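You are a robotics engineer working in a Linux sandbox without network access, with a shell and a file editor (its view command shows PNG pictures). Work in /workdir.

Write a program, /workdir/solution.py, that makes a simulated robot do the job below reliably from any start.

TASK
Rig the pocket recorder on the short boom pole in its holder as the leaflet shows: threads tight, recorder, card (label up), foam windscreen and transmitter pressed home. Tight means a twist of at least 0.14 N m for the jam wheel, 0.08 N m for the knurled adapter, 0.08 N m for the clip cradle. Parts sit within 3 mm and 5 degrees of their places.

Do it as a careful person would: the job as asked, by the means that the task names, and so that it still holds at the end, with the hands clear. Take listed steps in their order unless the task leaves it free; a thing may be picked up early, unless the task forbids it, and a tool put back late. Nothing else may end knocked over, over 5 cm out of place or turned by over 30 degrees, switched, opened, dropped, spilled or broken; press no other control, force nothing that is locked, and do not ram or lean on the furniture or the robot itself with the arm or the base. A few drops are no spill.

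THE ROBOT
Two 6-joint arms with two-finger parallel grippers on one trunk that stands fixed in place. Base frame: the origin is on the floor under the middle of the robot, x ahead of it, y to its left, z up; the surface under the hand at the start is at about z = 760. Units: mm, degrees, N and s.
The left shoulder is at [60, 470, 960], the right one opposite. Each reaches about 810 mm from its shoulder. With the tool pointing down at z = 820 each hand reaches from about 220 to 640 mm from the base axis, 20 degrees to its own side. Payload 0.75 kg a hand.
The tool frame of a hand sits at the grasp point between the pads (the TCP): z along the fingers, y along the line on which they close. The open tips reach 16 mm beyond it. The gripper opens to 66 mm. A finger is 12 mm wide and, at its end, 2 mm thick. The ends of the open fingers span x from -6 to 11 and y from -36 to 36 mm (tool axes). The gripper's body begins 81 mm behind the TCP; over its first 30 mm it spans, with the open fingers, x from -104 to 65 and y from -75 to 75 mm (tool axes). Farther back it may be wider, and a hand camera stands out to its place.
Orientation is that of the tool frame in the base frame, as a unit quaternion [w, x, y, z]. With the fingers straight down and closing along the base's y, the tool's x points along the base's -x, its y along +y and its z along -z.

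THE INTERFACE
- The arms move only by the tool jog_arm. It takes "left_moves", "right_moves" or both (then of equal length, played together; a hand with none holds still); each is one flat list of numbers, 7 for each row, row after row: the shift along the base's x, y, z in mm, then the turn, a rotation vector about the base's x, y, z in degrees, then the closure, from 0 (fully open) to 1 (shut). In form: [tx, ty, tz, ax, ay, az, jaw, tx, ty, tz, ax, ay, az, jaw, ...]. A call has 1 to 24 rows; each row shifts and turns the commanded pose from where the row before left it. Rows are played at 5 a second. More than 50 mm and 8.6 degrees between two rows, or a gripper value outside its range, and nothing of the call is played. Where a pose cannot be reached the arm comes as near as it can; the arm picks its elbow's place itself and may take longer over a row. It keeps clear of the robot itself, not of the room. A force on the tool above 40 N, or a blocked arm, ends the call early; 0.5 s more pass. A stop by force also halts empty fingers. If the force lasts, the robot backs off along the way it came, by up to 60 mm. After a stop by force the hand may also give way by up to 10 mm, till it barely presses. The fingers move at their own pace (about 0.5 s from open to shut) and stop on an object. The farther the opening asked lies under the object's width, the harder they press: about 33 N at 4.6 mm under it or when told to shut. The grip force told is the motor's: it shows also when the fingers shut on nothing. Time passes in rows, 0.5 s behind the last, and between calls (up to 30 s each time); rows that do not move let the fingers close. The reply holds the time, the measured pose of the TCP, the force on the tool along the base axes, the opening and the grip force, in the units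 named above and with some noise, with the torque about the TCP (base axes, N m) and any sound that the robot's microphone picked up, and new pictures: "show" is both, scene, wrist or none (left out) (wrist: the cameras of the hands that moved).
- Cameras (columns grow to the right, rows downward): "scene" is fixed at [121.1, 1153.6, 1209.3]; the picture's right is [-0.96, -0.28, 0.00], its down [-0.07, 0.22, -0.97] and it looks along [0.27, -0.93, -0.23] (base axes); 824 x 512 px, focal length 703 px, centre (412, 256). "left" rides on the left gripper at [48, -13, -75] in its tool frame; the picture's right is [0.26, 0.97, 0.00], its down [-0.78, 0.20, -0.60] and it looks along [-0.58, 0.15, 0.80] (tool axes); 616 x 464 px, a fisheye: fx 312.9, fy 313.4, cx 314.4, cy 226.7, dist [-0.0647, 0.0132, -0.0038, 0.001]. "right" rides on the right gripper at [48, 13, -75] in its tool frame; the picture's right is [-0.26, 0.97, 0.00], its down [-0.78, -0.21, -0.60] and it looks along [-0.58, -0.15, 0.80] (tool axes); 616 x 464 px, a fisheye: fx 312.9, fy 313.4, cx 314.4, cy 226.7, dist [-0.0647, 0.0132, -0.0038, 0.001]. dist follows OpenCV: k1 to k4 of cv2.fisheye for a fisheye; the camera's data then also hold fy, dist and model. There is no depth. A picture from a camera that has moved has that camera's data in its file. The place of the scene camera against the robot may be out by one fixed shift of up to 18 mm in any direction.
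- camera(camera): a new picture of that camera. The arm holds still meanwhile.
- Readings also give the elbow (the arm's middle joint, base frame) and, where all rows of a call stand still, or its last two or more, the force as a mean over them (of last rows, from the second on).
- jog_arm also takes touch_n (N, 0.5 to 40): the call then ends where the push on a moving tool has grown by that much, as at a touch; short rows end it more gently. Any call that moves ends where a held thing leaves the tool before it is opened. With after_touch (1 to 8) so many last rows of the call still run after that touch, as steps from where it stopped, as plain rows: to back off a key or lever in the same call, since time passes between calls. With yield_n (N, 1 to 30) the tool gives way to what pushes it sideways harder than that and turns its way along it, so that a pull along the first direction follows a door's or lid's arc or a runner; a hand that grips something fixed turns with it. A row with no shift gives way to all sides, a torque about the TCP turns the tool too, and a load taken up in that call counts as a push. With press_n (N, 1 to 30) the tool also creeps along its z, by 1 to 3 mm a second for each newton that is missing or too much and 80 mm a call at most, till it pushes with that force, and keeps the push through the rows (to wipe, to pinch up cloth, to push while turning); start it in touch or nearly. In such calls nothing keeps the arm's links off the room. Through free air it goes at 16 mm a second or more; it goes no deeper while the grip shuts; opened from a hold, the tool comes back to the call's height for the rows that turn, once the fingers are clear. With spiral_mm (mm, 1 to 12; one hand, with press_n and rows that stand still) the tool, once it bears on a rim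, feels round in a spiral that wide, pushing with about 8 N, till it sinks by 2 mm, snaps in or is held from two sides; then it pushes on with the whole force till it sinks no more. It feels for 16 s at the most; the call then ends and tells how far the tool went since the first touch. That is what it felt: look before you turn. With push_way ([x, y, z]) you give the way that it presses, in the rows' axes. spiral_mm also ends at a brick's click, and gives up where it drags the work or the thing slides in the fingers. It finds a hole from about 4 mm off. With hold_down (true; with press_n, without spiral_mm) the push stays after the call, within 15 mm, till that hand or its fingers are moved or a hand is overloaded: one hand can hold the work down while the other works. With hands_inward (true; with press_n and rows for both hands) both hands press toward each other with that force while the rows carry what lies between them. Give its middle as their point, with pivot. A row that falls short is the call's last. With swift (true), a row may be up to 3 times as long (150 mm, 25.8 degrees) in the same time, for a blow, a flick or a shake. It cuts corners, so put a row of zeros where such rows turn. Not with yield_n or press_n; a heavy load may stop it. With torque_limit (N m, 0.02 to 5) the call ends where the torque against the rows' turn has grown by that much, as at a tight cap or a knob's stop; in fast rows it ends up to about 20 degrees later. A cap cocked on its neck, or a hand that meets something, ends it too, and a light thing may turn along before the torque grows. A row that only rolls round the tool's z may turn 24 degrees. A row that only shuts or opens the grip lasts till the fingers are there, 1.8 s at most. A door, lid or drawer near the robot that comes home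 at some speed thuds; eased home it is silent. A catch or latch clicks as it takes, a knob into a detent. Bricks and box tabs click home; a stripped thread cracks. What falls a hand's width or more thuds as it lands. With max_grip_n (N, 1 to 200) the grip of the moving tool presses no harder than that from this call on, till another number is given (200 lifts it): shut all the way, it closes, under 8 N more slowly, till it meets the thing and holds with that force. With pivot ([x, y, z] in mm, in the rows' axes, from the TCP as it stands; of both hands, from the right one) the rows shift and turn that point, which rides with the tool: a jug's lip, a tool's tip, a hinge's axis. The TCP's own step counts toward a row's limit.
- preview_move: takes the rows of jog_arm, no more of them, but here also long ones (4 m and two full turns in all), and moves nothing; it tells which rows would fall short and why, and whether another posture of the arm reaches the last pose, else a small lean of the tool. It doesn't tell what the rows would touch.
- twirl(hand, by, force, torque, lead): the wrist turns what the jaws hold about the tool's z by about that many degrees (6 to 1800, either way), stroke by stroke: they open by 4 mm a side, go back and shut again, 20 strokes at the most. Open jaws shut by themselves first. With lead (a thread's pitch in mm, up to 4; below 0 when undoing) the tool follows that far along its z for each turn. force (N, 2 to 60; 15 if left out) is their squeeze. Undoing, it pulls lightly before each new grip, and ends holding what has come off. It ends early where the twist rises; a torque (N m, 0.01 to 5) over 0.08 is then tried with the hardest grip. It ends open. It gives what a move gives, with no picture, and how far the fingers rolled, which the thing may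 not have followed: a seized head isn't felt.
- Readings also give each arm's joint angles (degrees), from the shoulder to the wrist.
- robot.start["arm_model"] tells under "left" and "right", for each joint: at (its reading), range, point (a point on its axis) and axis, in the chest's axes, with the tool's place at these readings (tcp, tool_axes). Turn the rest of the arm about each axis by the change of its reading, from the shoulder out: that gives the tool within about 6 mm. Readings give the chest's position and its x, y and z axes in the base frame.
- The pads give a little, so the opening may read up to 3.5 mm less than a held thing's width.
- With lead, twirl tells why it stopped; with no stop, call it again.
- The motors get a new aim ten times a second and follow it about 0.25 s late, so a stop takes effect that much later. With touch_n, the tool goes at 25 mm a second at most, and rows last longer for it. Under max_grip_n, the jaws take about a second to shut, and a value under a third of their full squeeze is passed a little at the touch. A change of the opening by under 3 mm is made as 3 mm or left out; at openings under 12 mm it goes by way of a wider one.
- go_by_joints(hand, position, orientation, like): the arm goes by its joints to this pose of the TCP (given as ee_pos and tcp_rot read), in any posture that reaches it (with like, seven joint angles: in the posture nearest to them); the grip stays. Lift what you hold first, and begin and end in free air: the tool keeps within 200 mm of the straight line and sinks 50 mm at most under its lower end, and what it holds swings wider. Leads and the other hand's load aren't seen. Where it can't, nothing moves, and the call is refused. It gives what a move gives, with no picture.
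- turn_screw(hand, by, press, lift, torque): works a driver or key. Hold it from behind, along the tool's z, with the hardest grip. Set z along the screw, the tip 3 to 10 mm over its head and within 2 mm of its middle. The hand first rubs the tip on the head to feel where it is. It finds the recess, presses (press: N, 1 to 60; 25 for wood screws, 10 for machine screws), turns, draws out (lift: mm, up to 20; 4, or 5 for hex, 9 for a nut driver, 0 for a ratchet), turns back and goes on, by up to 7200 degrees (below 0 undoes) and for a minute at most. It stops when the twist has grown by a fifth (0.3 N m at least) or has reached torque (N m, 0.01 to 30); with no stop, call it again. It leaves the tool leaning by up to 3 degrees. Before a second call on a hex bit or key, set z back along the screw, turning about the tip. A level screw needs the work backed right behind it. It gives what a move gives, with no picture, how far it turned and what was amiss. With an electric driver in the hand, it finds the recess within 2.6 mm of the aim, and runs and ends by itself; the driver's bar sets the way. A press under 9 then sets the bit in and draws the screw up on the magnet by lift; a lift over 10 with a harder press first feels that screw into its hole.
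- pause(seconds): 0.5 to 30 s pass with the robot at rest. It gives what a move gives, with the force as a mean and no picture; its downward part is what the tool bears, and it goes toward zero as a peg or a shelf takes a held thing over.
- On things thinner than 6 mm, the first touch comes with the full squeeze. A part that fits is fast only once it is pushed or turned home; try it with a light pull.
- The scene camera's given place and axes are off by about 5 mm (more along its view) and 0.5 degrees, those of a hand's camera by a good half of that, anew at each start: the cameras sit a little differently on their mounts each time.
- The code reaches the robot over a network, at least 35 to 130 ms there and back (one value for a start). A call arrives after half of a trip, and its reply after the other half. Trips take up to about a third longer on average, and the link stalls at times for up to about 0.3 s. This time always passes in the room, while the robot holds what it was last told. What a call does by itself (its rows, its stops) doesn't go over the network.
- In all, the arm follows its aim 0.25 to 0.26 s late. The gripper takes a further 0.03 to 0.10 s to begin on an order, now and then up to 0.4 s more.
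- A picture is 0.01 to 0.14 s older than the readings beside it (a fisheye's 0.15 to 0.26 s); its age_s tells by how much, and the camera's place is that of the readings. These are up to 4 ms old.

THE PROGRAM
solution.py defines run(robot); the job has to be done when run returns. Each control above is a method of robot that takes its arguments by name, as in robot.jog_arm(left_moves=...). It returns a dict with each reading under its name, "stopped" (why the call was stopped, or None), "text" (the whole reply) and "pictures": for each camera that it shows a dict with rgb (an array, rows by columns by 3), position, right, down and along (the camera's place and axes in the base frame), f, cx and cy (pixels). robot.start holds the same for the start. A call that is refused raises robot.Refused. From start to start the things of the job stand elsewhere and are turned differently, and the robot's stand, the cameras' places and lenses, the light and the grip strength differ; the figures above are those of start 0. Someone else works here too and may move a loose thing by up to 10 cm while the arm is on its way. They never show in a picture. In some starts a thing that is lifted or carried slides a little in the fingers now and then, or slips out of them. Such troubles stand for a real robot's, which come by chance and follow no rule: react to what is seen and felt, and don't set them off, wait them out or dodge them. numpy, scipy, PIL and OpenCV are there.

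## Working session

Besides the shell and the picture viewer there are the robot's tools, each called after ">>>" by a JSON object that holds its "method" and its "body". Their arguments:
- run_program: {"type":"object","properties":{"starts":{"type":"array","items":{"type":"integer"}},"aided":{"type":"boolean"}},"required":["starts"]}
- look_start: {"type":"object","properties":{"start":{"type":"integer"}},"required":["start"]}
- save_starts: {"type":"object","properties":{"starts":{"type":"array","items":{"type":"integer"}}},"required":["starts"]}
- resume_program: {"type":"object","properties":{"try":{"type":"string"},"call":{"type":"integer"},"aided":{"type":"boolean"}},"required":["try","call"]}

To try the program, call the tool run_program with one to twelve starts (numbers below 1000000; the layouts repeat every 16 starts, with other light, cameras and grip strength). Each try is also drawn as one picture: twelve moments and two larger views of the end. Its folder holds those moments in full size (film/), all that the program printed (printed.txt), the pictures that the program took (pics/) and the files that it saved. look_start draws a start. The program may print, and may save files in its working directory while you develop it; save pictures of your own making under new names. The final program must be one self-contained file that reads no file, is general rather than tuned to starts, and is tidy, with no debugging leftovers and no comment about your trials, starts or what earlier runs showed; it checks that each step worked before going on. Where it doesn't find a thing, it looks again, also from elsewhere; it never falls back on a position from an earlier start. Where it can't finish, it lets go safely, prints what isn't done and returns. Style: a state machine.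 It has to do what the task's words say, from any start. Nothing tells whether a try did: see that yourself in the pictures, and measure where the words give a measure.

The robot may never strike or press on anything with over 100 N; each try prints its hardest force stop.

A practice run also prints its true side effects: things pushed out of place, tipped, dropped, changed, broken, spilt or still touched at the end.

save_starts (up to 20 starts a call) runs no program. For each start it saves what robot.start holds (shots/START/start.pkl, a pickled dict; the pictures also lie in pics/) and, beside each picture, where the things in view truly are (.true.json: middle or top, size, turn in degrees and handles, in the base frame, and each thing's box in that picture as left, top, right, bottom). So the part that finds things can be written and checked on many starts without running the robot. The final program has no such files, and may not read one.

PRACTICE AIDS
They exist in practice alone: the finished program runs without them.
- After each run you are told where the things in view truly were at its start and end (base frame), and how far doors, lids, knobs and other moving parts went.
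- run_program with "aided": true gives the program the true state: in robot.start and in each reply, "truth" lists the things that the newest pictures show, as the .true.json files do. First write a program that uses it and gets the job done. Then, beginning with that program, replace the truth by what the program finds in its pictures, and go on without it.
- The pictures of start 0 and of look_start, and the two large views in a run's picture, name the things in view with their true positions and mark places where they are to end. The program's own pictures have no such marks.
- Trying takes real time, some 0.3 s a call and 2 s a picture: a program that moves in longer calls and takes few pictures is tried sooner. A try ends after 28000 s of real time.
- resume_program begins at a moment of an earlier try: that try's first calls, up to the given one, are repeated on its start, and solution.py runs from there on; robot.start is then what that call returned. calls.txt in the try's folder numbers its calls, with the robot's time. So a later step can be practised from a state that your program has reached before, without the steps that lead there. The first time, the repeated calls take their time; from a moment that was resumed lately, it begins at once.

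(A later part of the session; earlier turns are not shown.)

```bash
cd /workdir; cat src/70_handling.py src/80_rigging.py; cat dev/rec.py dev/x.py dev/build.py
```

```text
# ----------------------------------------------------------------------------------------------------------------------
# Taking parts, and setting them down where another grip is needed
# ----------------------------------------------------------------------------------------------------------------------
PAD, TIP = 4.0, 15.5
WIDTHS = {"wheel": 47.0, "adapter": 18.0, "cradle": 58.4, "recorder": 52.0, "card": 2.1, "foam": 58.0,
          "transmitter": 20.0}


def pinches(point, turns, bite):
    """Tool frames with the pads at a point and the finger tips `bite` mm beyond it."""
    pad = np.stack(np.broadcast_arrays(PAD, 0.0, TIP - np.asarray(bite, float)), axis=-1)
    return pose(point - (turns @ pad[..., None])[..., 0], turns)


def ring_grips(turns, low, high):
    """Grips round an upright cylinder between two heights, with the finger tips just over the lower one."""
    upright, sideways = np.abs(turns[..., 2, 2]), np.abs(turns[..., 2, 0])
    height = np.minimum(high - 2.0, low + 1.2 + 5.0 * upright + 5.0 * sideways)
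    bite = np.maximum((height - low - 1.2 - 5.0 * sideways) / upright, 1.5)
    return pinches(np.multiply.outer(height, EZ), turns, bite)


def grips(name):
    """The ways to hold a part, as tool frames in the part's axes, and how much each is worse than the best."""
    def family(azimuths, leans):
        azimuth, lean, spin = corners(azimuths, leans, (0.0, 180.0)).T
        return tool_turns(azimuth, lean, spin), np.abs(lean)

    if name == "wheel":
        turns, lean = family(np.arange(0, 360, 15), np.arange(0, 50, 8))
        return ring_grips(turns, 0.0, WHEEL_HEIGHT), lean / 45.0
    if name == "adapter":
        turns, lean = map(np.concatenate, zip(family(np.arange(0, 360, 30), (0, 10, 20, 30, 40)),
                                              family((-90, 90), np.r_[44:60:3, 60:140:10])))
        return pinches(9.0 * EZ, turns, 6.0), np.maximum(lean / 60.0, (lean - 45.0) / 8.0)
    if name == "cradle":
        turns, lean = family((90, -90), np.arange(0, 62, 4))
        return pinches((0.0, -24.0, 28.0), turns, 5.0), lean / 45.0
    if name == "recorder":
        turns, lean = family((90, -90), np.arange(0, 56, 4))
        return pinches((0.0, 8.0, 16.0), turns, 8.0), lean / 45.0
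    if name == "card":
        turns, lean = family((0, 180), np.arange(0, 50, 4))
        return pinches((0.0, 0.0, 28.0), turns, 3.0), lean / 40.0
    turns, lean = family((-90, 90), np.arange(36, 140, 4))
    if name == "foam":
        return pinches((0.0, 0.0, 27.0), turns, 7.0), np.abs(lean - 75.0) / 60.0
    return pinches((0.0, 0.0, 36.0), turns, 3.0), np.abs(lean - 70.0) / 60.0


def jaw_for(name):
    return min(OPEN, WIDTHS[name] + 16.0)


def squared_up(name, frame):
    """The frame of a round part that lies on its side, rolled so that its y points up."""
    if name != "adapter" or abs(frame[2, 2]) > 0.7:
        return frame
    side = unit(np.cross(EZ, frame[:3, 2]))
    return pose(frame[:3, 3], np.column_stack([side, np.cross(frame[:3, 2], side), frame[:3, 2]]))


class Handler(Bench):
    def ease(self, hand, tools, jaw, boxes):
        """How comfortably a hand passes through rows of tool frames (... x steps x 4 x 4): -inf if it cannot."""
        q = hand.calibration.joints(tools)
        slack = hand.kinematics.slack(q).min(axis=-1)
        good = (slack > 3.0) & (np.abs(np.diff(q, axis=-2)).max(axis=(-1, -2)) < 60.0)
        ease = np.full(slack.shape, -np.inf)
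        if good.any():
            balls = hand_balls(jaw)
            balls[:, 3] += np.clip((TIP - balls[:, 2] - 10.0) / 12.0, 0.0, 6.0)
            room = room_for(tools[good], balls, boxes[1:]).min(axis=-1) - 1.5
            floor = room_for(tools[good], balls, boxes[:1]).min(axis=-1)
            ease[good] = np.where((room > 0.0) & (floor > 0.0), np.minimum(slack[good] / 12.0, 1.5)
                                  + np.minimum(room / 6.0, 1.0) + np.minimum(q[good][..., 4].min(axis=-1) / 40.0, 0.7), -np.inf)
        return ease

    def ease_of_taking(self, hand, name, frames, tools):
        """The same for taking a part from places (or leaving it there) by each of several grips."""
        at = frames[..., None, :, :] @ tools
        steps = np.stack([at @ pose((0.0, 0.0, -50.0)), at, shifted(at, (0.0, 0.0, 35.0))], axis=-3)
        ease = self.ease(hand, steps, jaw_for(name), self.boxes(name))
        return np.where(np.abs(at[..., 2, 1]) < 0.1, ease - (1.0 + at[..., 2, 2]), -np.inf)

    def free_places(self, name, count):
        """Frames in which a part could rest on the open board."""
        reach = norm(solid_points(name) - middle_of(name)).max()
        places = self.random.uniform(-1.0, 1.0, (3000, 2)) * (BOARD_HALF - 0.7 * reach - 10.0)
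        room = clearance(np.c_[places, np.full(len(places), 6.0)][:, None], 0.0, self.boxes(name)[1:])
        places = places[room > reach + 14.0][:count]
        ups = [up for up in UPS[name][:1 + (name == "adapter")]]
        return np.array([resting(name, ups[index % len(ups)], place, self.random.uniform(-180.0, 180.0))
                         for index, place in enumerate(places)])

    def plan(self, name, ways, without=()):
        """How to get a part along one of several ways (frames x steps): (hand, grip, way, None) if one grip will do,
        else (hand, grip, None, place) to set it down first."""
        tools, cost = grips(name)
        boxes = self.boxes(name, *without)
        at_goal, taking, best = {}, {}, (-np.inf, None)
        for side, hand in self.hands.items():
            at_goal[side] = self.ease(hand, ways[None] @ tools[:, None, None], WIDTHS[name] + 8.0, boxes) - cost[:, None]
            taking[side] = self.ease_of_taking(hand, name, self.parts[name], tools)
            total = at_goal[side] + taking[side][:, None]
            grip, way = np.unravel_index(total.argmax(), total.shape)
            if total[grip, way] > best[0]:
                best = (total[grip, way], (hand, tools[grip], ways[way], None))
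        if best[0] > 3.5:
            return best[1]
        places = self.free_places(name, 260)
        onward, central = np.full(len(places), -np.inf), np.zeros(len(places))
        for side, hand in self.hands.items():
            useful = np.argsort(-at_goal[side].max(axis=1))[:min(60, np.isfinite(at_goal[side].max(axis=1)).sum())]
            if len(useful):
                ease = self.ease_of_taking(hand, name, places, tools[useful]) + at_goal[side].max(axis=1)[useful]
                onward = np.maximum(onward, ease.max(axis=1))
        if np.isfinite(onward).any():
            central = -0.01 * norm(places[:, :3, 3] - places[onward.argmax(), :3, 3])
        for side, hand in self.hands.items():
            useful = np.argsort(-taking[side])[:min(60, np.isfinite(taking[side]).sum())]
            if len(useful):
                ease = self.ease_of_taking(hand, name, places, tools[useful]) + taking[side][useful]
                total = np.where(np.isfinite(onward), onward - 1.8, central - 20.0)[:, None] + 0.25 * (ease - 6.0)
                place, grip = np.unravel_index(total.argmax(), total.shape)
                if total[place, grip] > best[0]:
                    best = (total[place, grip], (hand, tools[useful[grip]], None, places[place]))
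        if best[1] is None:
            raise Trouble("no grip reaches the " + name)
        return best[1]

    def refit(self, name, pictures, shift=3.0, yaw=6.0):
        """Correct the place of a lying part from new pictures. False if it is not there."""
        guess = self.parts[name]
        fit = Fit(pictures, SHAPES[name], guess, lying_spread(guess, shift, yaw), (14, 10, 7, 5, 3, 2, 2), self.covers(name))
        note('refit', name, step_to(guess, fit.frame), round(fit.quality, 2), round(fit.seen, 2))
        if fit.quality < 0.35 or fit.seen < 0.3:
            return False
        self.parts[name] = squared_up(name, fit.frame)
        return True

    def inspect(self, hand):
        """Look how the load sits in the fingers; a large change is believed only if it fits clearly better."""
        picture = hand.look()
        pieces, guess = HELD_SHAPES[hand.load], picture.tool @ hand.seat
        fit = Fit([picture], pieces, guess, loose_in_world(hand.seat, (1.0, 0.4, 1.0), (0.7, 2.0, 0.7)), (5, 3, 2, 2))
        wide = max((Fit([picture], pieces, picture.tool @ shifted(hand.seat, shift),
                        loose_in_world(hand.seat, (3.0, 0.6, 3.0), (1.5, 6.0, 1.5)), (16, 10, 7, 5, 3, 2, 2))
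                    for shift in 4.0 * np.array([0 * EX, EX, -EX, EZ, -EZ])), key=lambda fit: fit.quality)
        note('   tight/wide', round(fit.quality, 2), round(wide.quality, 2), step_to(fit.frame, wide.frame))
        if wide.quality > fit.quality + 0.07:
            fit = wide
        note('inspect', hand.load, step_to(hand.seat, inverse(picture.tool) @ fit.frame), round(fit.quality, 2), round(fit.seen, 2), np.sqrt(np.diag(fit.spread)), hand.gap)
        if fit.quality > 0.25:
            hand.seat = inverse(picture.tool) @ fit.frame
        return picture

    def take(self, hand, name, grip):
        self.travel(hand, hand.calibration.joints(self.parts[name] @ grip @ pose((0.0, 0.0, -50.0))), OPEN)
        if not self.refit(name, [hand.look()]):
            del self.parts[name]
            raise Trouble("the %s is no longer where it was" % name)
        goal, pad = self.parts[name] @ grip, np.array([PAD, 0.0, TIP - 5.0])
        near = goal @ pose((0.0, 0.0, -22.0))
        hand.slide(near, jaw=jaw_for(name))
        hand.settle(near, pad, goal[:3, 1], across=3.0, along=1.2)
        hand.slide(goal, 5.0)
        hand.settle(goal, pad, EZ, across=1.6, along=1.0)
        note('take', name, hand.miss(goal, pad), hand.force)
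        hand.grip(0.0)
        hand.load, hand.seat = name, inverse(hand.tool) @ self.parts.pop(name)
        hand.seat[1, 3] = inverse(grip)[1, 3]
        hand.slide(shifted(hand.tool, (0.0, 0.0, 35.0)), 7.0)
        self.inspect(hand)

    def release(self, hand, back=45.0):
        name = hand.load
        self.parts[name], hand.load = squared_up(name, hand.tool @ hand.seat), None
        hand.grip(min(OPEN, hand.gap + 12.0))
        self.withdraw(hand, back)

    def withdraw(self, hand, back=45.0):
        """Draw the open fingers back along themselves, or as near to that as the wrist allows."""
        tool = hand.tool
        paths = [hand.line(shifted(tool, length * unit(rise * EZ - tool[:3, 2])))
                 for length in (back, 0.6 * back) for rise in (0.0, 0.6, 2.0)]
        slacks = np.array([hand.kinematics.slack(path).min() for path in paths])
        hand.follow(paths[np.argmax(np.minimum(slacks, 0.0))])

    def set_down(self, hand, place):
        self.travel(hand, hand.calibration.joints(shifted(place, (0.0, 0.0, 25.0)) @ inverse(hand.seat)))
        self.inspect(hand)
        hand.slide(shifted(place, (0.0, 0.0, -0.8)) @ inverse(hand.seat), 4.0, free=False)
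        self.release(hand)

    def fetch(self, name, ways, without=()):
        """Get a part into a hand that can take it along one of the ways. Gives that hand and way."""
        for _ in range(5):
            hand, grip, way, place = self.plan(name, ways, without)
            note('plan', name, hand.side, 'grip', grip[:3, 2], grip[:3, 0], 'relay' if way is None else 'direct', None if place is None else (place[:3, 3], round(yaw_of(place)), round(tilt_of(place))))
            self.take(hand, name, grip)
            if way is not None:
                return hand, way
            self.set_down(hand, place)
        raise Trouble("found no good grip on the " + name)
class Rigger(Handler):
    def sweep(self, name, height):
        """The hand and the tool frames of the best clockwise stroke round a part on the stud."""
        azimuths = -7.5 * np.arange(48 + 20)
        boxes, best = self.boxes(name, "stud"), (-np.inf, None, None)
        centre = self.parts["stud"] @ pose(height * EZ)
        for hand in self.hands.values():
            for lean, spin, _ in corners(np.arange(0, 56, 5), (0, 180), (0,)):
                turns = tool_turns(azimuths, lean, spin)
                tools = centre @ (pinches(4.6 * EZ, turns, 6.5) if name == "wheel" else ring_grips(turns, 1.5, ADAPTER_BODY))
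                ease = self.ease(hand, np.stack([tools[:-1], tools[1:]], axis=1), WIDTHS[name] + 13.0, boxes)
                q = hand.calibration.joints(tools)
                ease[np.abs(np.diff(q, axis=0)).max(axis=1) > 20.0] = -np.inf
                for count in (20, 16, 12, 8, 6):
                    worst = np.lib.stride_tricks.sliding_window_view(ease, count).min(axis=1)
                    for first in np.argsort(-worst)[:6]:
                        score = worst[first] + 0.1 * count - lean / 30.0
                        entry = np.array([tools[first] @ pose((0.0, 0.0, -40.0)), tools[first]])
                        if score > best[0] and np.isfinite(self.ease(hand, entry[None], OPEN, boxes)[0]):
                            best = (score, hand, tools[first:first + count + 1])
        if best[1] is None:
            raise Trouble("no hand can turn the " + name)
        return best[1:]
import pickle, time, traceback
LOG = []
_out = open('notes.txt', 'w')
np.set_printoptions(linewidth=200, suppress=True, precision=1)


def note(*a):
    print(*a, file=_out, flush=True)


_look = Hand.look


def _logged_look(self, cells=0):
    guess = self.tool @ self.calibration.mount
    p = _look(self, cells)
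    LOG.append(dict(side=self.side, rgb=p.rgb, lens=dict(f=p.focal[0], fy=p.focal[1], cx=p.centre[0], cy=p.centre[1], dist=p.dist),
                    frame=p.frame, tool=p.tool, located=p.located, gap=self.gap, gain=self.gain, q=self.q, load=self.load, seat=self.seat,
                    call=CALLS[0], time=self.reply['time']))
    note('look', len(LOG) - 1, 'call', CALLS[0], self.side, p.located, small_steps(guess, p.frame))
    return p


Hand.look = _logged_look
CALLS = [0]


class Counted:
    def __init__(self, robot):
        self.robot, self.start, self.Refused = robot, robot.start, robot.Refused

    def __getattr__(self, name):
        def call(**k):
            CALLS[0] += 1
            r = getattr(self.robot, name)(**k)
            self.__dict__['last'] = r
            t = [l for l in r['text'].split('\n') if not (l.startswith(('time', 'left_', 'right_', 'chest')) or 'joints allow' in l)]
            if name != 'camera' and (t or r.get('stopped')):
                note('   call', CALLS[0], name, r.get('stopped'), t)
            return r
        return call


def dump():
    for e in LOG:
        if not isinstance(e['rgb'], bytes):
            e['rgb'] = cv2.imencode('.png', e['rgb'])[1].tobytes()
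    pickle.dump(LOG, open('log.pkl', 'wb'))


def run(robot):
    try:
        experiment(Counted(robot))
    except Exception:
        note(traceback.format_exc())
        print(traceback.format_exc()[-600:])
    dump()


def state_of(B):
    return dict(board=B.board, parts=B.parts, fixtures=B.fixtures, out=B.out, extra=getattr(B, 'extra', {}),
                hands={s: {k: v for k, v in h.__dict__.items() if k not in ('robot', 'reply', 'calibration', 'kinematics')}
                       | dict(cal={k: v for k, v in h.calibration.__dict__.items() if k != 'kinematics'}, kin=h.kinematics.__dict__)
                       for s, h in B.hands.items()})


def checkpoint(B, tag=''):
    pickle.dump(state_of(B), open('state_%d.pkl' % CALLS[0], 'wb'))
    note('CHECKPOINT', CALLS[0], tag)


def restore(robot, text):
    import base64, zlib
    s = pickle.loads(zlib.decompress(base64.b64decode(text)))
    B = Bench.__new__(Bench)
    B.board, B.parts, B.fixtures, B.out, B.extra = s['board'], s['parts'], s['fixtures'], s['out'], s['extra']
    B.random, B.hands, B.pictures = np.random.default_rng(1), {}, []
    for side, d in s['hands'].items():
        h = B.hands[side] = Hand.__new__(Hand)
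        h.kinematics = Kinematics.__new__(Kinematics)
        h.kinematics.__dict__.update(d.pop('kin'))
        h.calibration = Calibration.__new__(Calibration)
        h.calibration.__dict__.update(d.pop('cal'), kinematics=h.kinematics)
        h.__dict__.update(d, robot=robot)
    CALLS[0] = RESUMED_AT
    return B


def true_of(robot, B, name):
    for t in robot.camera(camera='scene').get('truth', []):
        if name in t['name']:
            return np.array(t['centre']) - TRUE_BOARD(robot), t['yaw'], t['tilt']


def TRUE_BOARD(robot, keep=[]):
    if not keep:
        for t in robot.start['truth'] + robot.camera(camera='scene')['truth']:
            if t['name'] == 'work board':
                keep.append(np.array([t['centre'][0], t['centre'][1], 771.0]))
    return keep[0]
def grasp_at(point, closing, approach, depth):
    closing, approach = unit(closing), unit(approach)
    R = np.stack([np.cross(closing, approach), closing, approach], axis=-1)
    return pose(np.asarray(point, float) - R @ (3.5, 0, depth), R)


def pick(B, hand, name, goal_of, width, squeeze=200.0, back=55.0):
    B.travel(hand, hand.calibration.joints(goal_of(B.parts[name]) @ pose((0, 0, -back))), OPEN)
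    p = hand.look()
    f = Fit([p], SHAPES[name], B.parts[name], lying_spread(B.parts[name], 3, 5), covers=B.covers(name))
    note('pick', name, step_to(B.parts[name], f.frame), round(f.quality, 2))
    B.parts[name] = f.frame
    goal = goal_of(f.frame)
    hand.slide(goal @ pose((0, 0, -14)), jaw=min(OPEN, width + 16))
    note('pre', hand.miss(goal @ pose((0, 0, -14)), (3.5, 0, 10)))
    hand.slide(goal, step=5)
    note('at', hand.miss(goal, (3.5, 0, 10)), hand.force)
    ok = hand.settle(goal, np.array([3.5, 0, 10]), across=1.5, along=1.0)
    note('settled', ok, hand.miss(goal, (3.5, 0, 10)), hand.force)
    hand.grip(0.0, squeeze)
    note('gripped', hand.gap, hand.miss(goal, (3.5, 0, 10)), hand.force, hand.reply[hand.side + '_finger_force'])
    hand.load, hand.seat = name, inverse(hand.tool) @ B.parts.pop(name)
    hand.slide(shifted(hand.tool, (0, 0, 45)))
    return inhand(hand, hand.look())


def inhand(hand, p):
    f = Fit([p], SHAPES[hand.load], p.tool @ hand.seat, loose(2, 3))
    note('inhand', step_to(hand.seat, inverse(p.tool) @ f.frame), round(f.quality, 2), round(f.seen, 2), np.sqrt(np.diag(f.spread)), 'gap', hand.gap)
    hand.seat = inverse(p.tool) @ f.frame
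    return f


def show(hand, tag):
    note(tag, 'call', CALLS[0], 'part', (hand.tool @ hand.seat)[:3, 3], 'yaw %.1f' % yaw_of(hand.tool), 'F', hand.force, 'M', np.array2string(hand.moment, precision=2), 'gap', hand.gap)


def tr(robot, name, cam='right'):
    r = robot.camera(camera=cam)
    for t in r['truth']:
        if t['name'] in [NAMES.get(n, n) for n in name.split()]:
            note('   TRUE', t['name'], t['centre'], t['yaw'], t['tilt'])


NAMES = {'wheel': 'jam wheel', 'adapter': 'knurled adapter', 'cradle': 'clip cradle', 'recorder': 'pocket recorder', 'card': 'recorder card',
         'foam': 'foam windscreen', 'transmitter': 'plug-in transmitter', 'pole': 'short boom pole'}


def fix_parts(B):
    B.__class__ = Handler
    B.parts['recorder'] = flat(10.4, -183.1, 0, -9)
    B.parts['foam'] = pose((52, -301.3, 20.5), np.column_stack([EY, EZ, EX]))
    B.parts['adapter'] = squared_up('adapter', B.parts['adapter'])


def sh(h, tag):
    note(tag, 'c', CALLS[0], 'part', (h.tool @ h.seat)[:3, 3], 'tilt %.1f' % tilt_of(h.tool @ h.seat), 'yaw %.1f' % yaw_of(h.tool @ h.seat), 'F', h.force, 'spin %.2f' % (h.moment @ h.tool[:3, 2]), 'Mz %.2f' % h.moment[2], 'gap', h.gap)
import glob,sys,base64,zlib
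parts=[open(f).read() for f in sorted(glob.glob('/workdir/src/*.py'))]
for f in sys.argv[1:]:
    if ':' in f:
        run,call=f.split(':'); d=glob.glob(f'/workdir/runs/{run}*')[0]
        parts.append('RESUMED_AT=%s\nSTATE=%r'%(call,base64.b64encode(zlib.compress(open(f'{d}/state_{call}.pkl','rb').read())).decode()))
    else: parts.append(open(f).read())
open('/workdir/solution.py','w').write('\n\n\n'.join(p.strip('\n') for p in parts)+'\n')
```

```bash
cd /workdir; cat src/45_fitting.py src/48_finding.py src/50_room.py
```

```text
# ----------------------------------------------------------------------------------------------------------------------
# Fitting shapes to pictures
# ----------------------------------------------------------------------------------------------------------------------
def step_up(value, low, high):
    return np.clip((value - low) / (high - low), 0.0, 1.0)


def tint_share(colour, tint):
    """How well colours (scaled so that the board has its usual green) match a tint, from 0 to 1."""
    red, green, blue = np.moveaxis(np.log(colour + 4.0), -1, 0)
    grey = (1 - step_up(green - np.maximum(red, blue), 0.07, 0.16)) * (1 - step_up(np.abs(red - blue), 0.25, 0.45))
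    if tint == "red":
        return step_up(red - green, 0.15, 0.4) * step_up(blue - green, -0.5, -0.25)
    if tint == "brass":
        return step_up(green - blue, 0.33, 0.6) * step_up(green - red, -0.45, -0.3)
    if tint == "blue":
        return step_up(blue - red, 0.25, 0.5) * step_up(blue - green, 0.0, 0.15)
    if tint == "pale":
        return 0.3 * step_up(green, 3.2, 3.8) + 0.7 * grey * step_up(green, 3.6, 4.2)
    if tint == "steel":
        return 0.3 + 0.7 * grey
    if tint == "dark":
        return np.maximum(1 - step_up(green, 4.0, 5.0), 0.6 * grey * (1 - step_up(green, 5.0, 5.3)))
    if tint == "bright":
        return step_up(green, 4.0, 5.0)
    return np.ones_like(red)


def dense(polygon, eye, spacing):
    """Points along a closed polygon, so many radians apart as seen from a point, and the directions there."""
    sides, sights = np.roll(polygon, -1, axis=0) - polygon, unit(polygon - eye)
    lengths = norm(np.roll(sights, -1, axis=0) - sights) + 1e-9
    ends = np.cumsum(lengths)
    places = np.arange(max(8, int(ends[-1] / spacing))) + 0.5
    places *= ends[-1] / len(places)
    index = np.searchsorted(ends, places)
    return polygon[index] + sides[index] * (1.0 - (ends[index] - places) / lengths[index])[:, None], unit(sides[index])


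def paint(picture, pieces, frame, grow=0):
    """Mask of the pixels that solid pieces cover."""
    mask = np.zeros(picture.hidden.shape, np.uint8)
    eye = apply(inverse(frame), picture.frame[:3, 3])
    for piece in pieces:
        if piece.facing is None:
            outline = piece.outline(eye)
            sides = np.roll(outline, -1, axis=0) - outline
            points = (outline[:, None] + sides[:, None] * np.linspace(0, 1, 6, endpoint=False)[:, None]).reshape(-1, 3)
            cv2.fillPoly(mask, [picture.pixels(apply(frame, points)).round().astype(np.int32)], 1)
    return cv2.dilate(mask, np.ones((2 * grow + 1, 2 * grow + 1), np.uint8))


class Edges:
    """The visible outline of a shape in one picture, and the edges that the picture shows near it."""

    def __init__(self, picture, pieces, frame, reach, covers=()):
        eye = apply(inverse(frame), picture.frame[:3, 3])
        points, ways, owners = [np.zeros((0, 3))], [np.zeros((0, 3))], [np.zeros(0, int)]
        for index, piece in enumerate(pieces):
            outline = piece.outline(eye)
            if len(outline) < 3 or piece.tint is None:
                continue
            spots, along = dense(outline, eye, 2.5 / picture.focal[0])
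            free = np.ones(len(spots), bool)
            for other in pieces:
                if other is not piece and other.facing is None:
                    free &= ~other.covers(eye, spots, -0.3)
            points.append(spots[free])
            ways.append(along[free])
            owners.append(np.full(free.sum(), index))
        points, ways, owners = np.vstack(points), np.vstack(ways), np.concatenate(owners)
        self.whole = len(points)
        self.picture, self.count = picture, 0
        if not self.whole:
            return
        world = apply(frame, points)
        pixels = picture.pixels(world)
        free = picture.shows(pixels) & (world[:, 2] > -0.5)
        for others, place in covers:
            back = inverse(place)
            for other in others:
                if other.facing is None:
                    free &= ~other.covers(apply(back, picture.frame[:3, 3]), apply(back, world), 0.5)
        self.points, self.owners, self.pixels = points[free], owners[free], pixels[free]
        self.count = int(free.sum())
        if not self.count:
            return
        tangent = unit(picture.pixels(apply(frame, self.points + 0.1 * ways[free])) - self.pixels)
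        self.normals = np.stack([tangent[:, 1], -tangent[:, 0]], axis=1)
        self.search(pieces, tangent, reach)

    def search(self, pieces, tangent, reach):
        steps = np.arange(-reach - 2.0, reach + 2.01, 0.5)
        line = self.pixels[:, None] + steps[:, None] * self.normals[:, None]
        colour = sum(self.picture.sample(self.picture.soft, line + k * tangent[:, None]) for k in (-1, 0, 1)) / 3
        share = np.ones(colour.shape[:2])
        plain = np.zeros(self.count, bool)
        for index in np.unique(self.owners):
            mine = self.owners == index
            share[mine] = tint_share(colour[mine], pieces[index].tint)
            plain[mine] = pieces[index].tint == "any"
        level = np.sqrt(colour)
        change = norm(level[:, 5:-3] - level[:, 3:-5])
        inside, outside = share[:, :-8], share[:, 8:]
        fitting = np.where(plain[:, None], 1.0, inside * (1.0 - 0.75 * outside))
        peak = np.zeros(change.shape, bool)
        peak[:, 1:-1] = (change[:, 1:-1] >= change[:, :-2]) & (change[:, 1:-1] > change[:, 2:])
        strength = peak * np.minimum(np.sqrt(change / 1.2), 1.3) * step_up(change, 0.1, 0.3) * fitting
        strength *= self.picture.sample(self.picture.hidden, line[:, 4:-4], cv2.INTER_NEAREST) == 0
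        best = np.clip((strength * np.exp(-(steps[4:-4] / reach) ** 2)).argmax(axis=1), 1, change.shape[1] - 2)
        rows = np.arange(self.count)
        before, here, after = (change[rows, best + k] for k in (-1, 0, 1))
        self.offset = steps[4:-4][best] + 0.25 * np.clip((before - after) / (before - 2 * here + after - 1e-6), -1, 1)
        self.strength = np.minimum(strength[rows, best], 1.0)

    def slopes(self, frame):
        """Pixels that each point moves outward for a shift (mm) or turn (degrees) in the shape's own axes."""
        moves = np.concatenate([np.broadcast_to(np.eye(3), (self.count, 3, 3)),
                                np.radians(np.cross(np.eye(3), self.points[:, None]))], axis=1)
        pixels = self.picture.pixels(apply(frame, self.points[:, None] + 0.05 * moves))
        return ((pixels - self.pixels[:, None]) * self.normals[:, None]).sum(axis=2) / 0.05


class Fit:
    """A shape's pose from one or more pictures. `spread` is the 6 x 6 covariance of the guess in the shape's axes."""

    def __init__(self, pictures, pieces, guess, spread, reaches=(10, 7, 5, 3, 2, 2), covers=()):
        self.frame, self.spread, self.quality, self.seen = guess, spread, 0.0, 0.0
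        prior = np.linalg.inv(spread)
        for reach in reaches:
            views = [Edges(picture, pieces, self.frame, reach, covers) for picture in pictures]
            views = [view for view in views if view.count >= 8]
            if not views:
                self.quality = self.seen = 0.0
                return
            slope = np.vstack([view.slopes(self.frame) for view in views])
            offset = np.concatenate([view.offset for view in views])
            strength = np.concatenate([view.strength for view in views])
            away, step = step_to(guess, self.frame), np.zeros(6)
            for scale in (0.8 * reach, 0.5 * reach, 0.35 * reach, 0.35 * reach):
                weight = strength / (1 + ((offset - slope @ step) / scale) ** 2) ** 2 / (0.35 * reach + 0.3) ** 2
                information = (slope * weight[:, None]).T @ slope + prior
                step = np.linalg.solve(information, (slope * weight[:, None]).T @ offset - prior @ away)
            self.frame, self.spread = nudged(self.frame, step), np.linalg.inv(information)
            self.quality = float(np.mean(np.minimum(2 * strength, 1.0) * np.exp(-(offset - slope @ step) ** 2)))
            self.seen = max(view.count / view.whole for view in views)
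            self.count = len(offset)


def loose(shift, turning):
    """Covariance from spreads along and about a shape's axes."""
    return np.diag(np.r_[np.broadcast_to(shift, 3), np.broadcast_to(turning, 3)].astype(float) ** 2)


def loose_in_world(frame, shift, turning):
    """The same from spreads along and about the board's axes."""
    both = np.kron(np.eye(2), frame[:3, :3])
    return both.T @ loose(shift, turning) @ both
# ----------------------------------------------------------------------------------------------------------------------
# Finding the parts that lie about
# ----------------------------------------------------------------------------------------------------------------------
TABLE_LEVEL, CARD_STAND = -11.0, 2.2
TAIL_DOWN = about(0, -20.5)[:, 2]
UPS = {"holder": [EZ], "wheel": [EZ], "adapter": [EY, EZ], "cradle": [TAIL_DOWN, EZ], "recorder": [EZ],
       "card": [EZ], "foam": [EY], "transmitter": [EY]}
CELL = 4.0
MAP = np.stack(np.meshgrid(np.arange(-152.0, 156.0, CELL), np.arange(-540.0, 540.0, CELL), indexing="ij"), axis=-1)


def solid_points(name):
    return np.vstack([piece.points for piece in SHAPES[name] if piece.facing is None])


def middle_of(name):
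    points = solid_points(name)
    return (points.min(axis=0) + points.max(axis=0)) / 2


def resting(name, up, places, yaws):
    """Frames of a part that lies with one of its directions up and its middle over given places."""
    axis = np.cross(up, EZ)
    rotation = turn((unit(axis) if norm(axis) > 1e-6 else EX) * math.degrees(math.acos(np.clip(up[2], -1.0, 1.0))))
    middle = rotation @ middle_of(name)
    lying = pose((-middle[0], -middle[1], -(solid_points(name) @ rotation[2]).min()), rotation)
    places = np.asarray(places, float)
    level = np.where((np.abs(places) < BOARD_HALF + 5).all(axis=-1), 0.0, TABLE_LEVEL)
    if name == "card" and up[2] > 0.9:
        level = level + CARD_STAND
    return pose(np.concatenate([places, level[..., None]], axis=-1), about(2, yaws)) @ lying


def inner_points(name, count=70):
    """Points spread through the pieces that have a part's main colour."""
    points = solid_points(name)
    cloud = np.random.default_rng(0).uniform(points.min(axis=0), points.max(axis=0), (60 * count, 3))
    inside = [(cloud @ piece.planes[:, :3].T + piece.planes[:, 3] < 0).all(axis=1)
              for piece in SHAPES[name] if piece.facing is None and piece.tint in (None, SHAPES[name][0].tint)]
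    return cloud[np.any(inside, axis=0)][:count]


class Evidence:
    """How much the pictures agree that there is something of a given colour at a point."""

    def __init__(self, pictures, likeness, covers):
        self.pictures, self.layers = pictures, []
        for picture in pictures:
            known = picture.hidden.copy()
            for pieces, frame in covers:
                known |= paint(picture, pieces, frame, 3)
            self.layers.append(np.dstack([likeness(picture.soft), 1.0 - known]).astype(np.float32))

    def weighed(self, points):
        total, weights = np.zeros(points.shape[:-1]), np.zeros(points.shape[:-1])
        for picture, layer in zip(self.pictures, self.layers):
            pixels = picture.pixels(points)
            share, free = np.moveaxis(picture.sample(layer, pixels), -1, 0)
            sight = picture.frame[:3, 3] - points
            weight = free * picture.shows(pixels) * np.maximum(unit(sight)[..., 2] - 0.25, 0.0) * (250.0 / norm(sight)) ** 2
            total, weights = total + share * weight, weights + weight
        return total, weights

    def at(self, points):
        total, weights = self.weighed(points)
        return total / (weights + 0.05)

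    def level(self, height):
        return self.at(np.dstack([MAP, np.full(MAP.shape[:2], height)])).astype(np.float32)


def main_colour(name):
    tint = SHAPES[name][0].tint
    if tint == "pale":
        return lambda colour: np.maximum(tint_share(colour, tint) - 0.3, 0.0) / 0.7
    if tint == "dark":
        return lambda colour: tint_share(colour, tint) * ~(is_green(colour) | is_wood(colour))
    return lambda colour: tint_share(colour, tint)


def best_views(pictures, point, count):
    """The pictures that show a point largest."""
    shown = [picture for picture in pictures if picture.shows(picture.pixels([point]))[0]]
    return sorted(shown, key=lambda picture: norm(picture.frame[:3, 3] - point))[:count]


def lying_spread(frame, shift=5.0, yaw=10.0):
    return loose_in_world(frame, (shift, shift, 1.0), (1.5, 1.5, yaw))


def search(name, pictures, covers, near=None, radius=1e3):
    """The best fit of a part to the blobs of its colour; its `merit` is over 0.3 or so for the real thing."""
    evidence, inner = Evidence(pictures, main_colour(name), covers), inner_points(name)
    lying = apply(resting(name, UPS[name][0], (0.0, 0.0), 0.0), inner)
    size = np.sqrt(np.prod(np.ptp(lying[:, :2], axis=0) + 4.0)) / CELL
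    chart = evidence.level(lying[:, 2].mean())
    chart = cv2.GaussianBlur(chart, (0, 0), 0.25 * size) - 0.7 * cv2.GaussianBlur(chart, (0, 0), 0.9 * size)
    if near is not None:
        chart[norm(MAP - near[:2]) > radius] = 0.0
    steps = np.linspace(-1.0, 1.0, 5) * (2.0 + 0.6 * size)
    offsets, yaws = corners(steps, steps, (0,))[:, :2], np.arange(0.0, 360.0, 360.0 if name == "wheel" else 15.0)
    fits = []
    for _ in range(4):
        cell = np.unravel_index(chart.argmax(), chart.shape)
        if chart[cell] < 0.08 or (fits and max(fit.merit for fit in fits) > 0.55):
            break
        chart[norm(MAP - MAP[cell]) < 0.8 * size * CELL + 8.0] = 0.0
        views = best_views(pictures, np.r_[MAP[cell], lying[:, 2].mean()], 4)
        for up in UPS[name]:
            frames = resting(name, up, (MAP[cell] + offsets)[None], yaws[:, None])
            scores = evidence.at(apply(frames.reshape(-1, 4, 4), inner)).mean(axis=1).reshape(frames.shape[:2])
            tops = scores.max(axis=1)
            for _ in range(4):
                index = tops.argmax()
                if tops[index] < max(0.25, 0.8 * scores.max()):
                    break
                tops[np.abs(wrap(yaws - yaws[index])) < 50.0] = 0.0
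                guess = frames[index, scores[index].argmax()]
                fit = Fit(views, SHAPES[name], guess, lying_spread(guess, 6.0, 15.0), (14, 10, 7, 5, 3, 2, 2), covers)
                fit.merit = fit.quality * min(1.0, 1.5 * evidence.at(apply(fit.frame, inner)).mean(), 2.5 * fit.seen)
                fits.append(fit)
    return max(fits, key=lambda fit: fit.merit, default=None)


def find_holder(pictures):
    """The holder lies along the board: match its footprint, then fit the stud."""
    chart = Evidence(pictures, main_colour("holder"), ()).level(8.0)
    plate = SHAPES["holder"][0]
    size = (np.ptp(plate.points, axis=0)[:2] / CELL).round().astype(int) | 1
    sums = [cv2.boxFilter(chart, -1, (int(size[1] + rim), int(size[0] + rim)), normalize=False) for rim in (0, 8)]
    score = (2.5 * sums[0] - 1.5 * sums[1]) * (np.abs(MAP) < BOARD_HALF).all(axis=2)
    guess = pose(np.r_[MAP[np.unravel_index(score.argmax(), score.shape)] - plate.centre[:2], 0.0])
    return Fit(pictures, SHAPES["holder"], guess, loose((6, 6, 0.3), (0.2, 0.2, 1.0)), (14, 10, 7, 5, 3, 2))


def find_blocks(pictures, covers):
    """Boxes round the wooden blocks that stand on the board."""
    chart = Evidence(pictures, lambda c: 1.0 * (c[..., 0] > c[..., 1]) * (c[..., 1] > 1.12 * c[..., 2]), covers).level(8.0)
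    solid = (chart > 0.6) & (np.abs(MAP) < BOARD_HALF - 14).all(axis=2)
    count, labels = cv2.connectedComponents(solid.astype(np.uint8))
    spots = [MAP[labels == label] for label in range(1, count)]
    return boxes_at(np.eye(4), [np.c_[np.r_[cells.min(axis=0) - 2, 0], np.r_[cells.max(axis=0) + 2, 16]]
                                for cells in spots if len(cells) > 5])
# ----------------------------------------------------------------------------------------------------------------------
# What the arms must keep clear of
# ----------------------------------------------------------------------------------------------------------------------
BOUNDS = {"wheel": [((-24, 24), (-10, 10), (0, 9.5)), ((-10, 10), (-24, 24), (0, 9.5)), ((-19, 19), (-19, 19), (0, 9.5))],
          "adapter": [((-9, 9), (-9, 9), (0, 24))],
          "cradle": [((-29.5, 29.5), (-50, -16), (16, 39)), ((-26, 26), (-16, 15), (0, 20)),
                     ((-20, 20), (15, 46), (16, 20))],
          "recorder": [((-26, 26), (-55, 55), (0, 31)), ((-21, 21), (55, 82), (3, 27))],
          "card": [((-12, 12), (-1, 1), (0, 32))],
          "foam": [((-29, 29), (-21, 21), (0, 47))],
          "transmitter": [((-10, 10), (-8, 8), (14, 54)), ((-2, 2), (-2, 2), (0, 14))],
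          "holder": [((-55, 55), (-54, 310), (0, 8.5)), ((-17, 17), (-14, 120), (0, 59)), ((-22, 22), (120, 376), (0, 62))],
          "stud": [((-8.5, 8.5), (-8.5, 8.5), (50, STUD_SHOULDER)), ((-5, 5), (-5, 5), (50, STUD_TOP))]}


def boxes_at(frame, spans):
    """Boxes as (frame of the middle, half sizes)."""
    return [(frame @ pose(np.mean(span, axis=1)), np.ptp(span, axis=1) / 2.0) for span in spans]


def surroundings(board):
    """Table, the things behind the board with the leaning leaflet, and the robot's own stand."""
    return (boxes_at(np.eye(4), [((-2000, 2000), (-2000, 2000), (-200, 0)), ((142, 900), (-2000, 2000), (0, 108))])
            + boxes_at(pose((150, 0, 0), about(1, 18)), [((0, 400), (30, 600), (0, 290))])
            + boxes_at(pose(-board), [((-300, 190), (-700, 700), (0, 790)), ((-60, 170), (-580, -360), (0, 900)),
                                      ((-60, 170), (360, 580), (0, 900))]))


def hand_balls(gap):
    """Balls (x, y, z, radius) in the tool frame that enclose fingers, body and cameras."""
    half = gap / 2
    fingers = [(0.3, half + 1, 14.5, 1.2), (7.7, half + 1, 14.5, 1.2), (-1, half + 3, 7, 2.7), (8, half + 3, 7, 2.7),
               (-2, half + 5, -1, 4.2), (8, half + 5, -1, 4.2), (-5, half + 8, -14, 6.5), (9, half + 8, -14, 6.5),
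               (-10, half + 13, -32, 10), (10, half + 13, -32, 10), (-16, half + 17, -56, 13), (17, half + 16, -52, 13),
               (0, 58, -98, 22), (0, 25, -98, 24), (48, 12, -86, 19)]
    body = [(45, 0, -112, 24), (-82, 0, -104, 25), (-85, 0, -130, 30), (-45, 0, -115, 30), (0, 0, -140, 42),
            (0, 0, -200, 45)]
    return np.array(fingers + [(x, -y, z, r) for x, y, z, r in fingers] + body)


def load_balls(name, seat):
    """Small balls along the edges of a held part, in the tool frame."""
    points = np.vstack([corners(*((low, (low + high) / 2, high) for low, high in span)) for span in BOUNDS[name]])
    return np.c_[apply(seat, points), np.zeros(len(points))]


def clearance(points, radii, boxes):
    """Least gap between sets of balls (... x n x 3) and boxes."""
    least = np.full(points.shape[:-2], 1e3)
    for frame, half in boxes:
        beyond = np.abs((points - frame[:3, 3]) @ frame[:3, :3]) - half
        gap = norm(np.maximum(beyond, 0.0)) + np.minimum(beyond.max(axis=-1), 0.0) - radii
        least = np.minimum(least, gap.min(axis=-1))
    return least


def room_for(frames, balls, boxes):
    return clearance(apply(frames, balls[:, :3]), balls[:, 3], boxes)
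```

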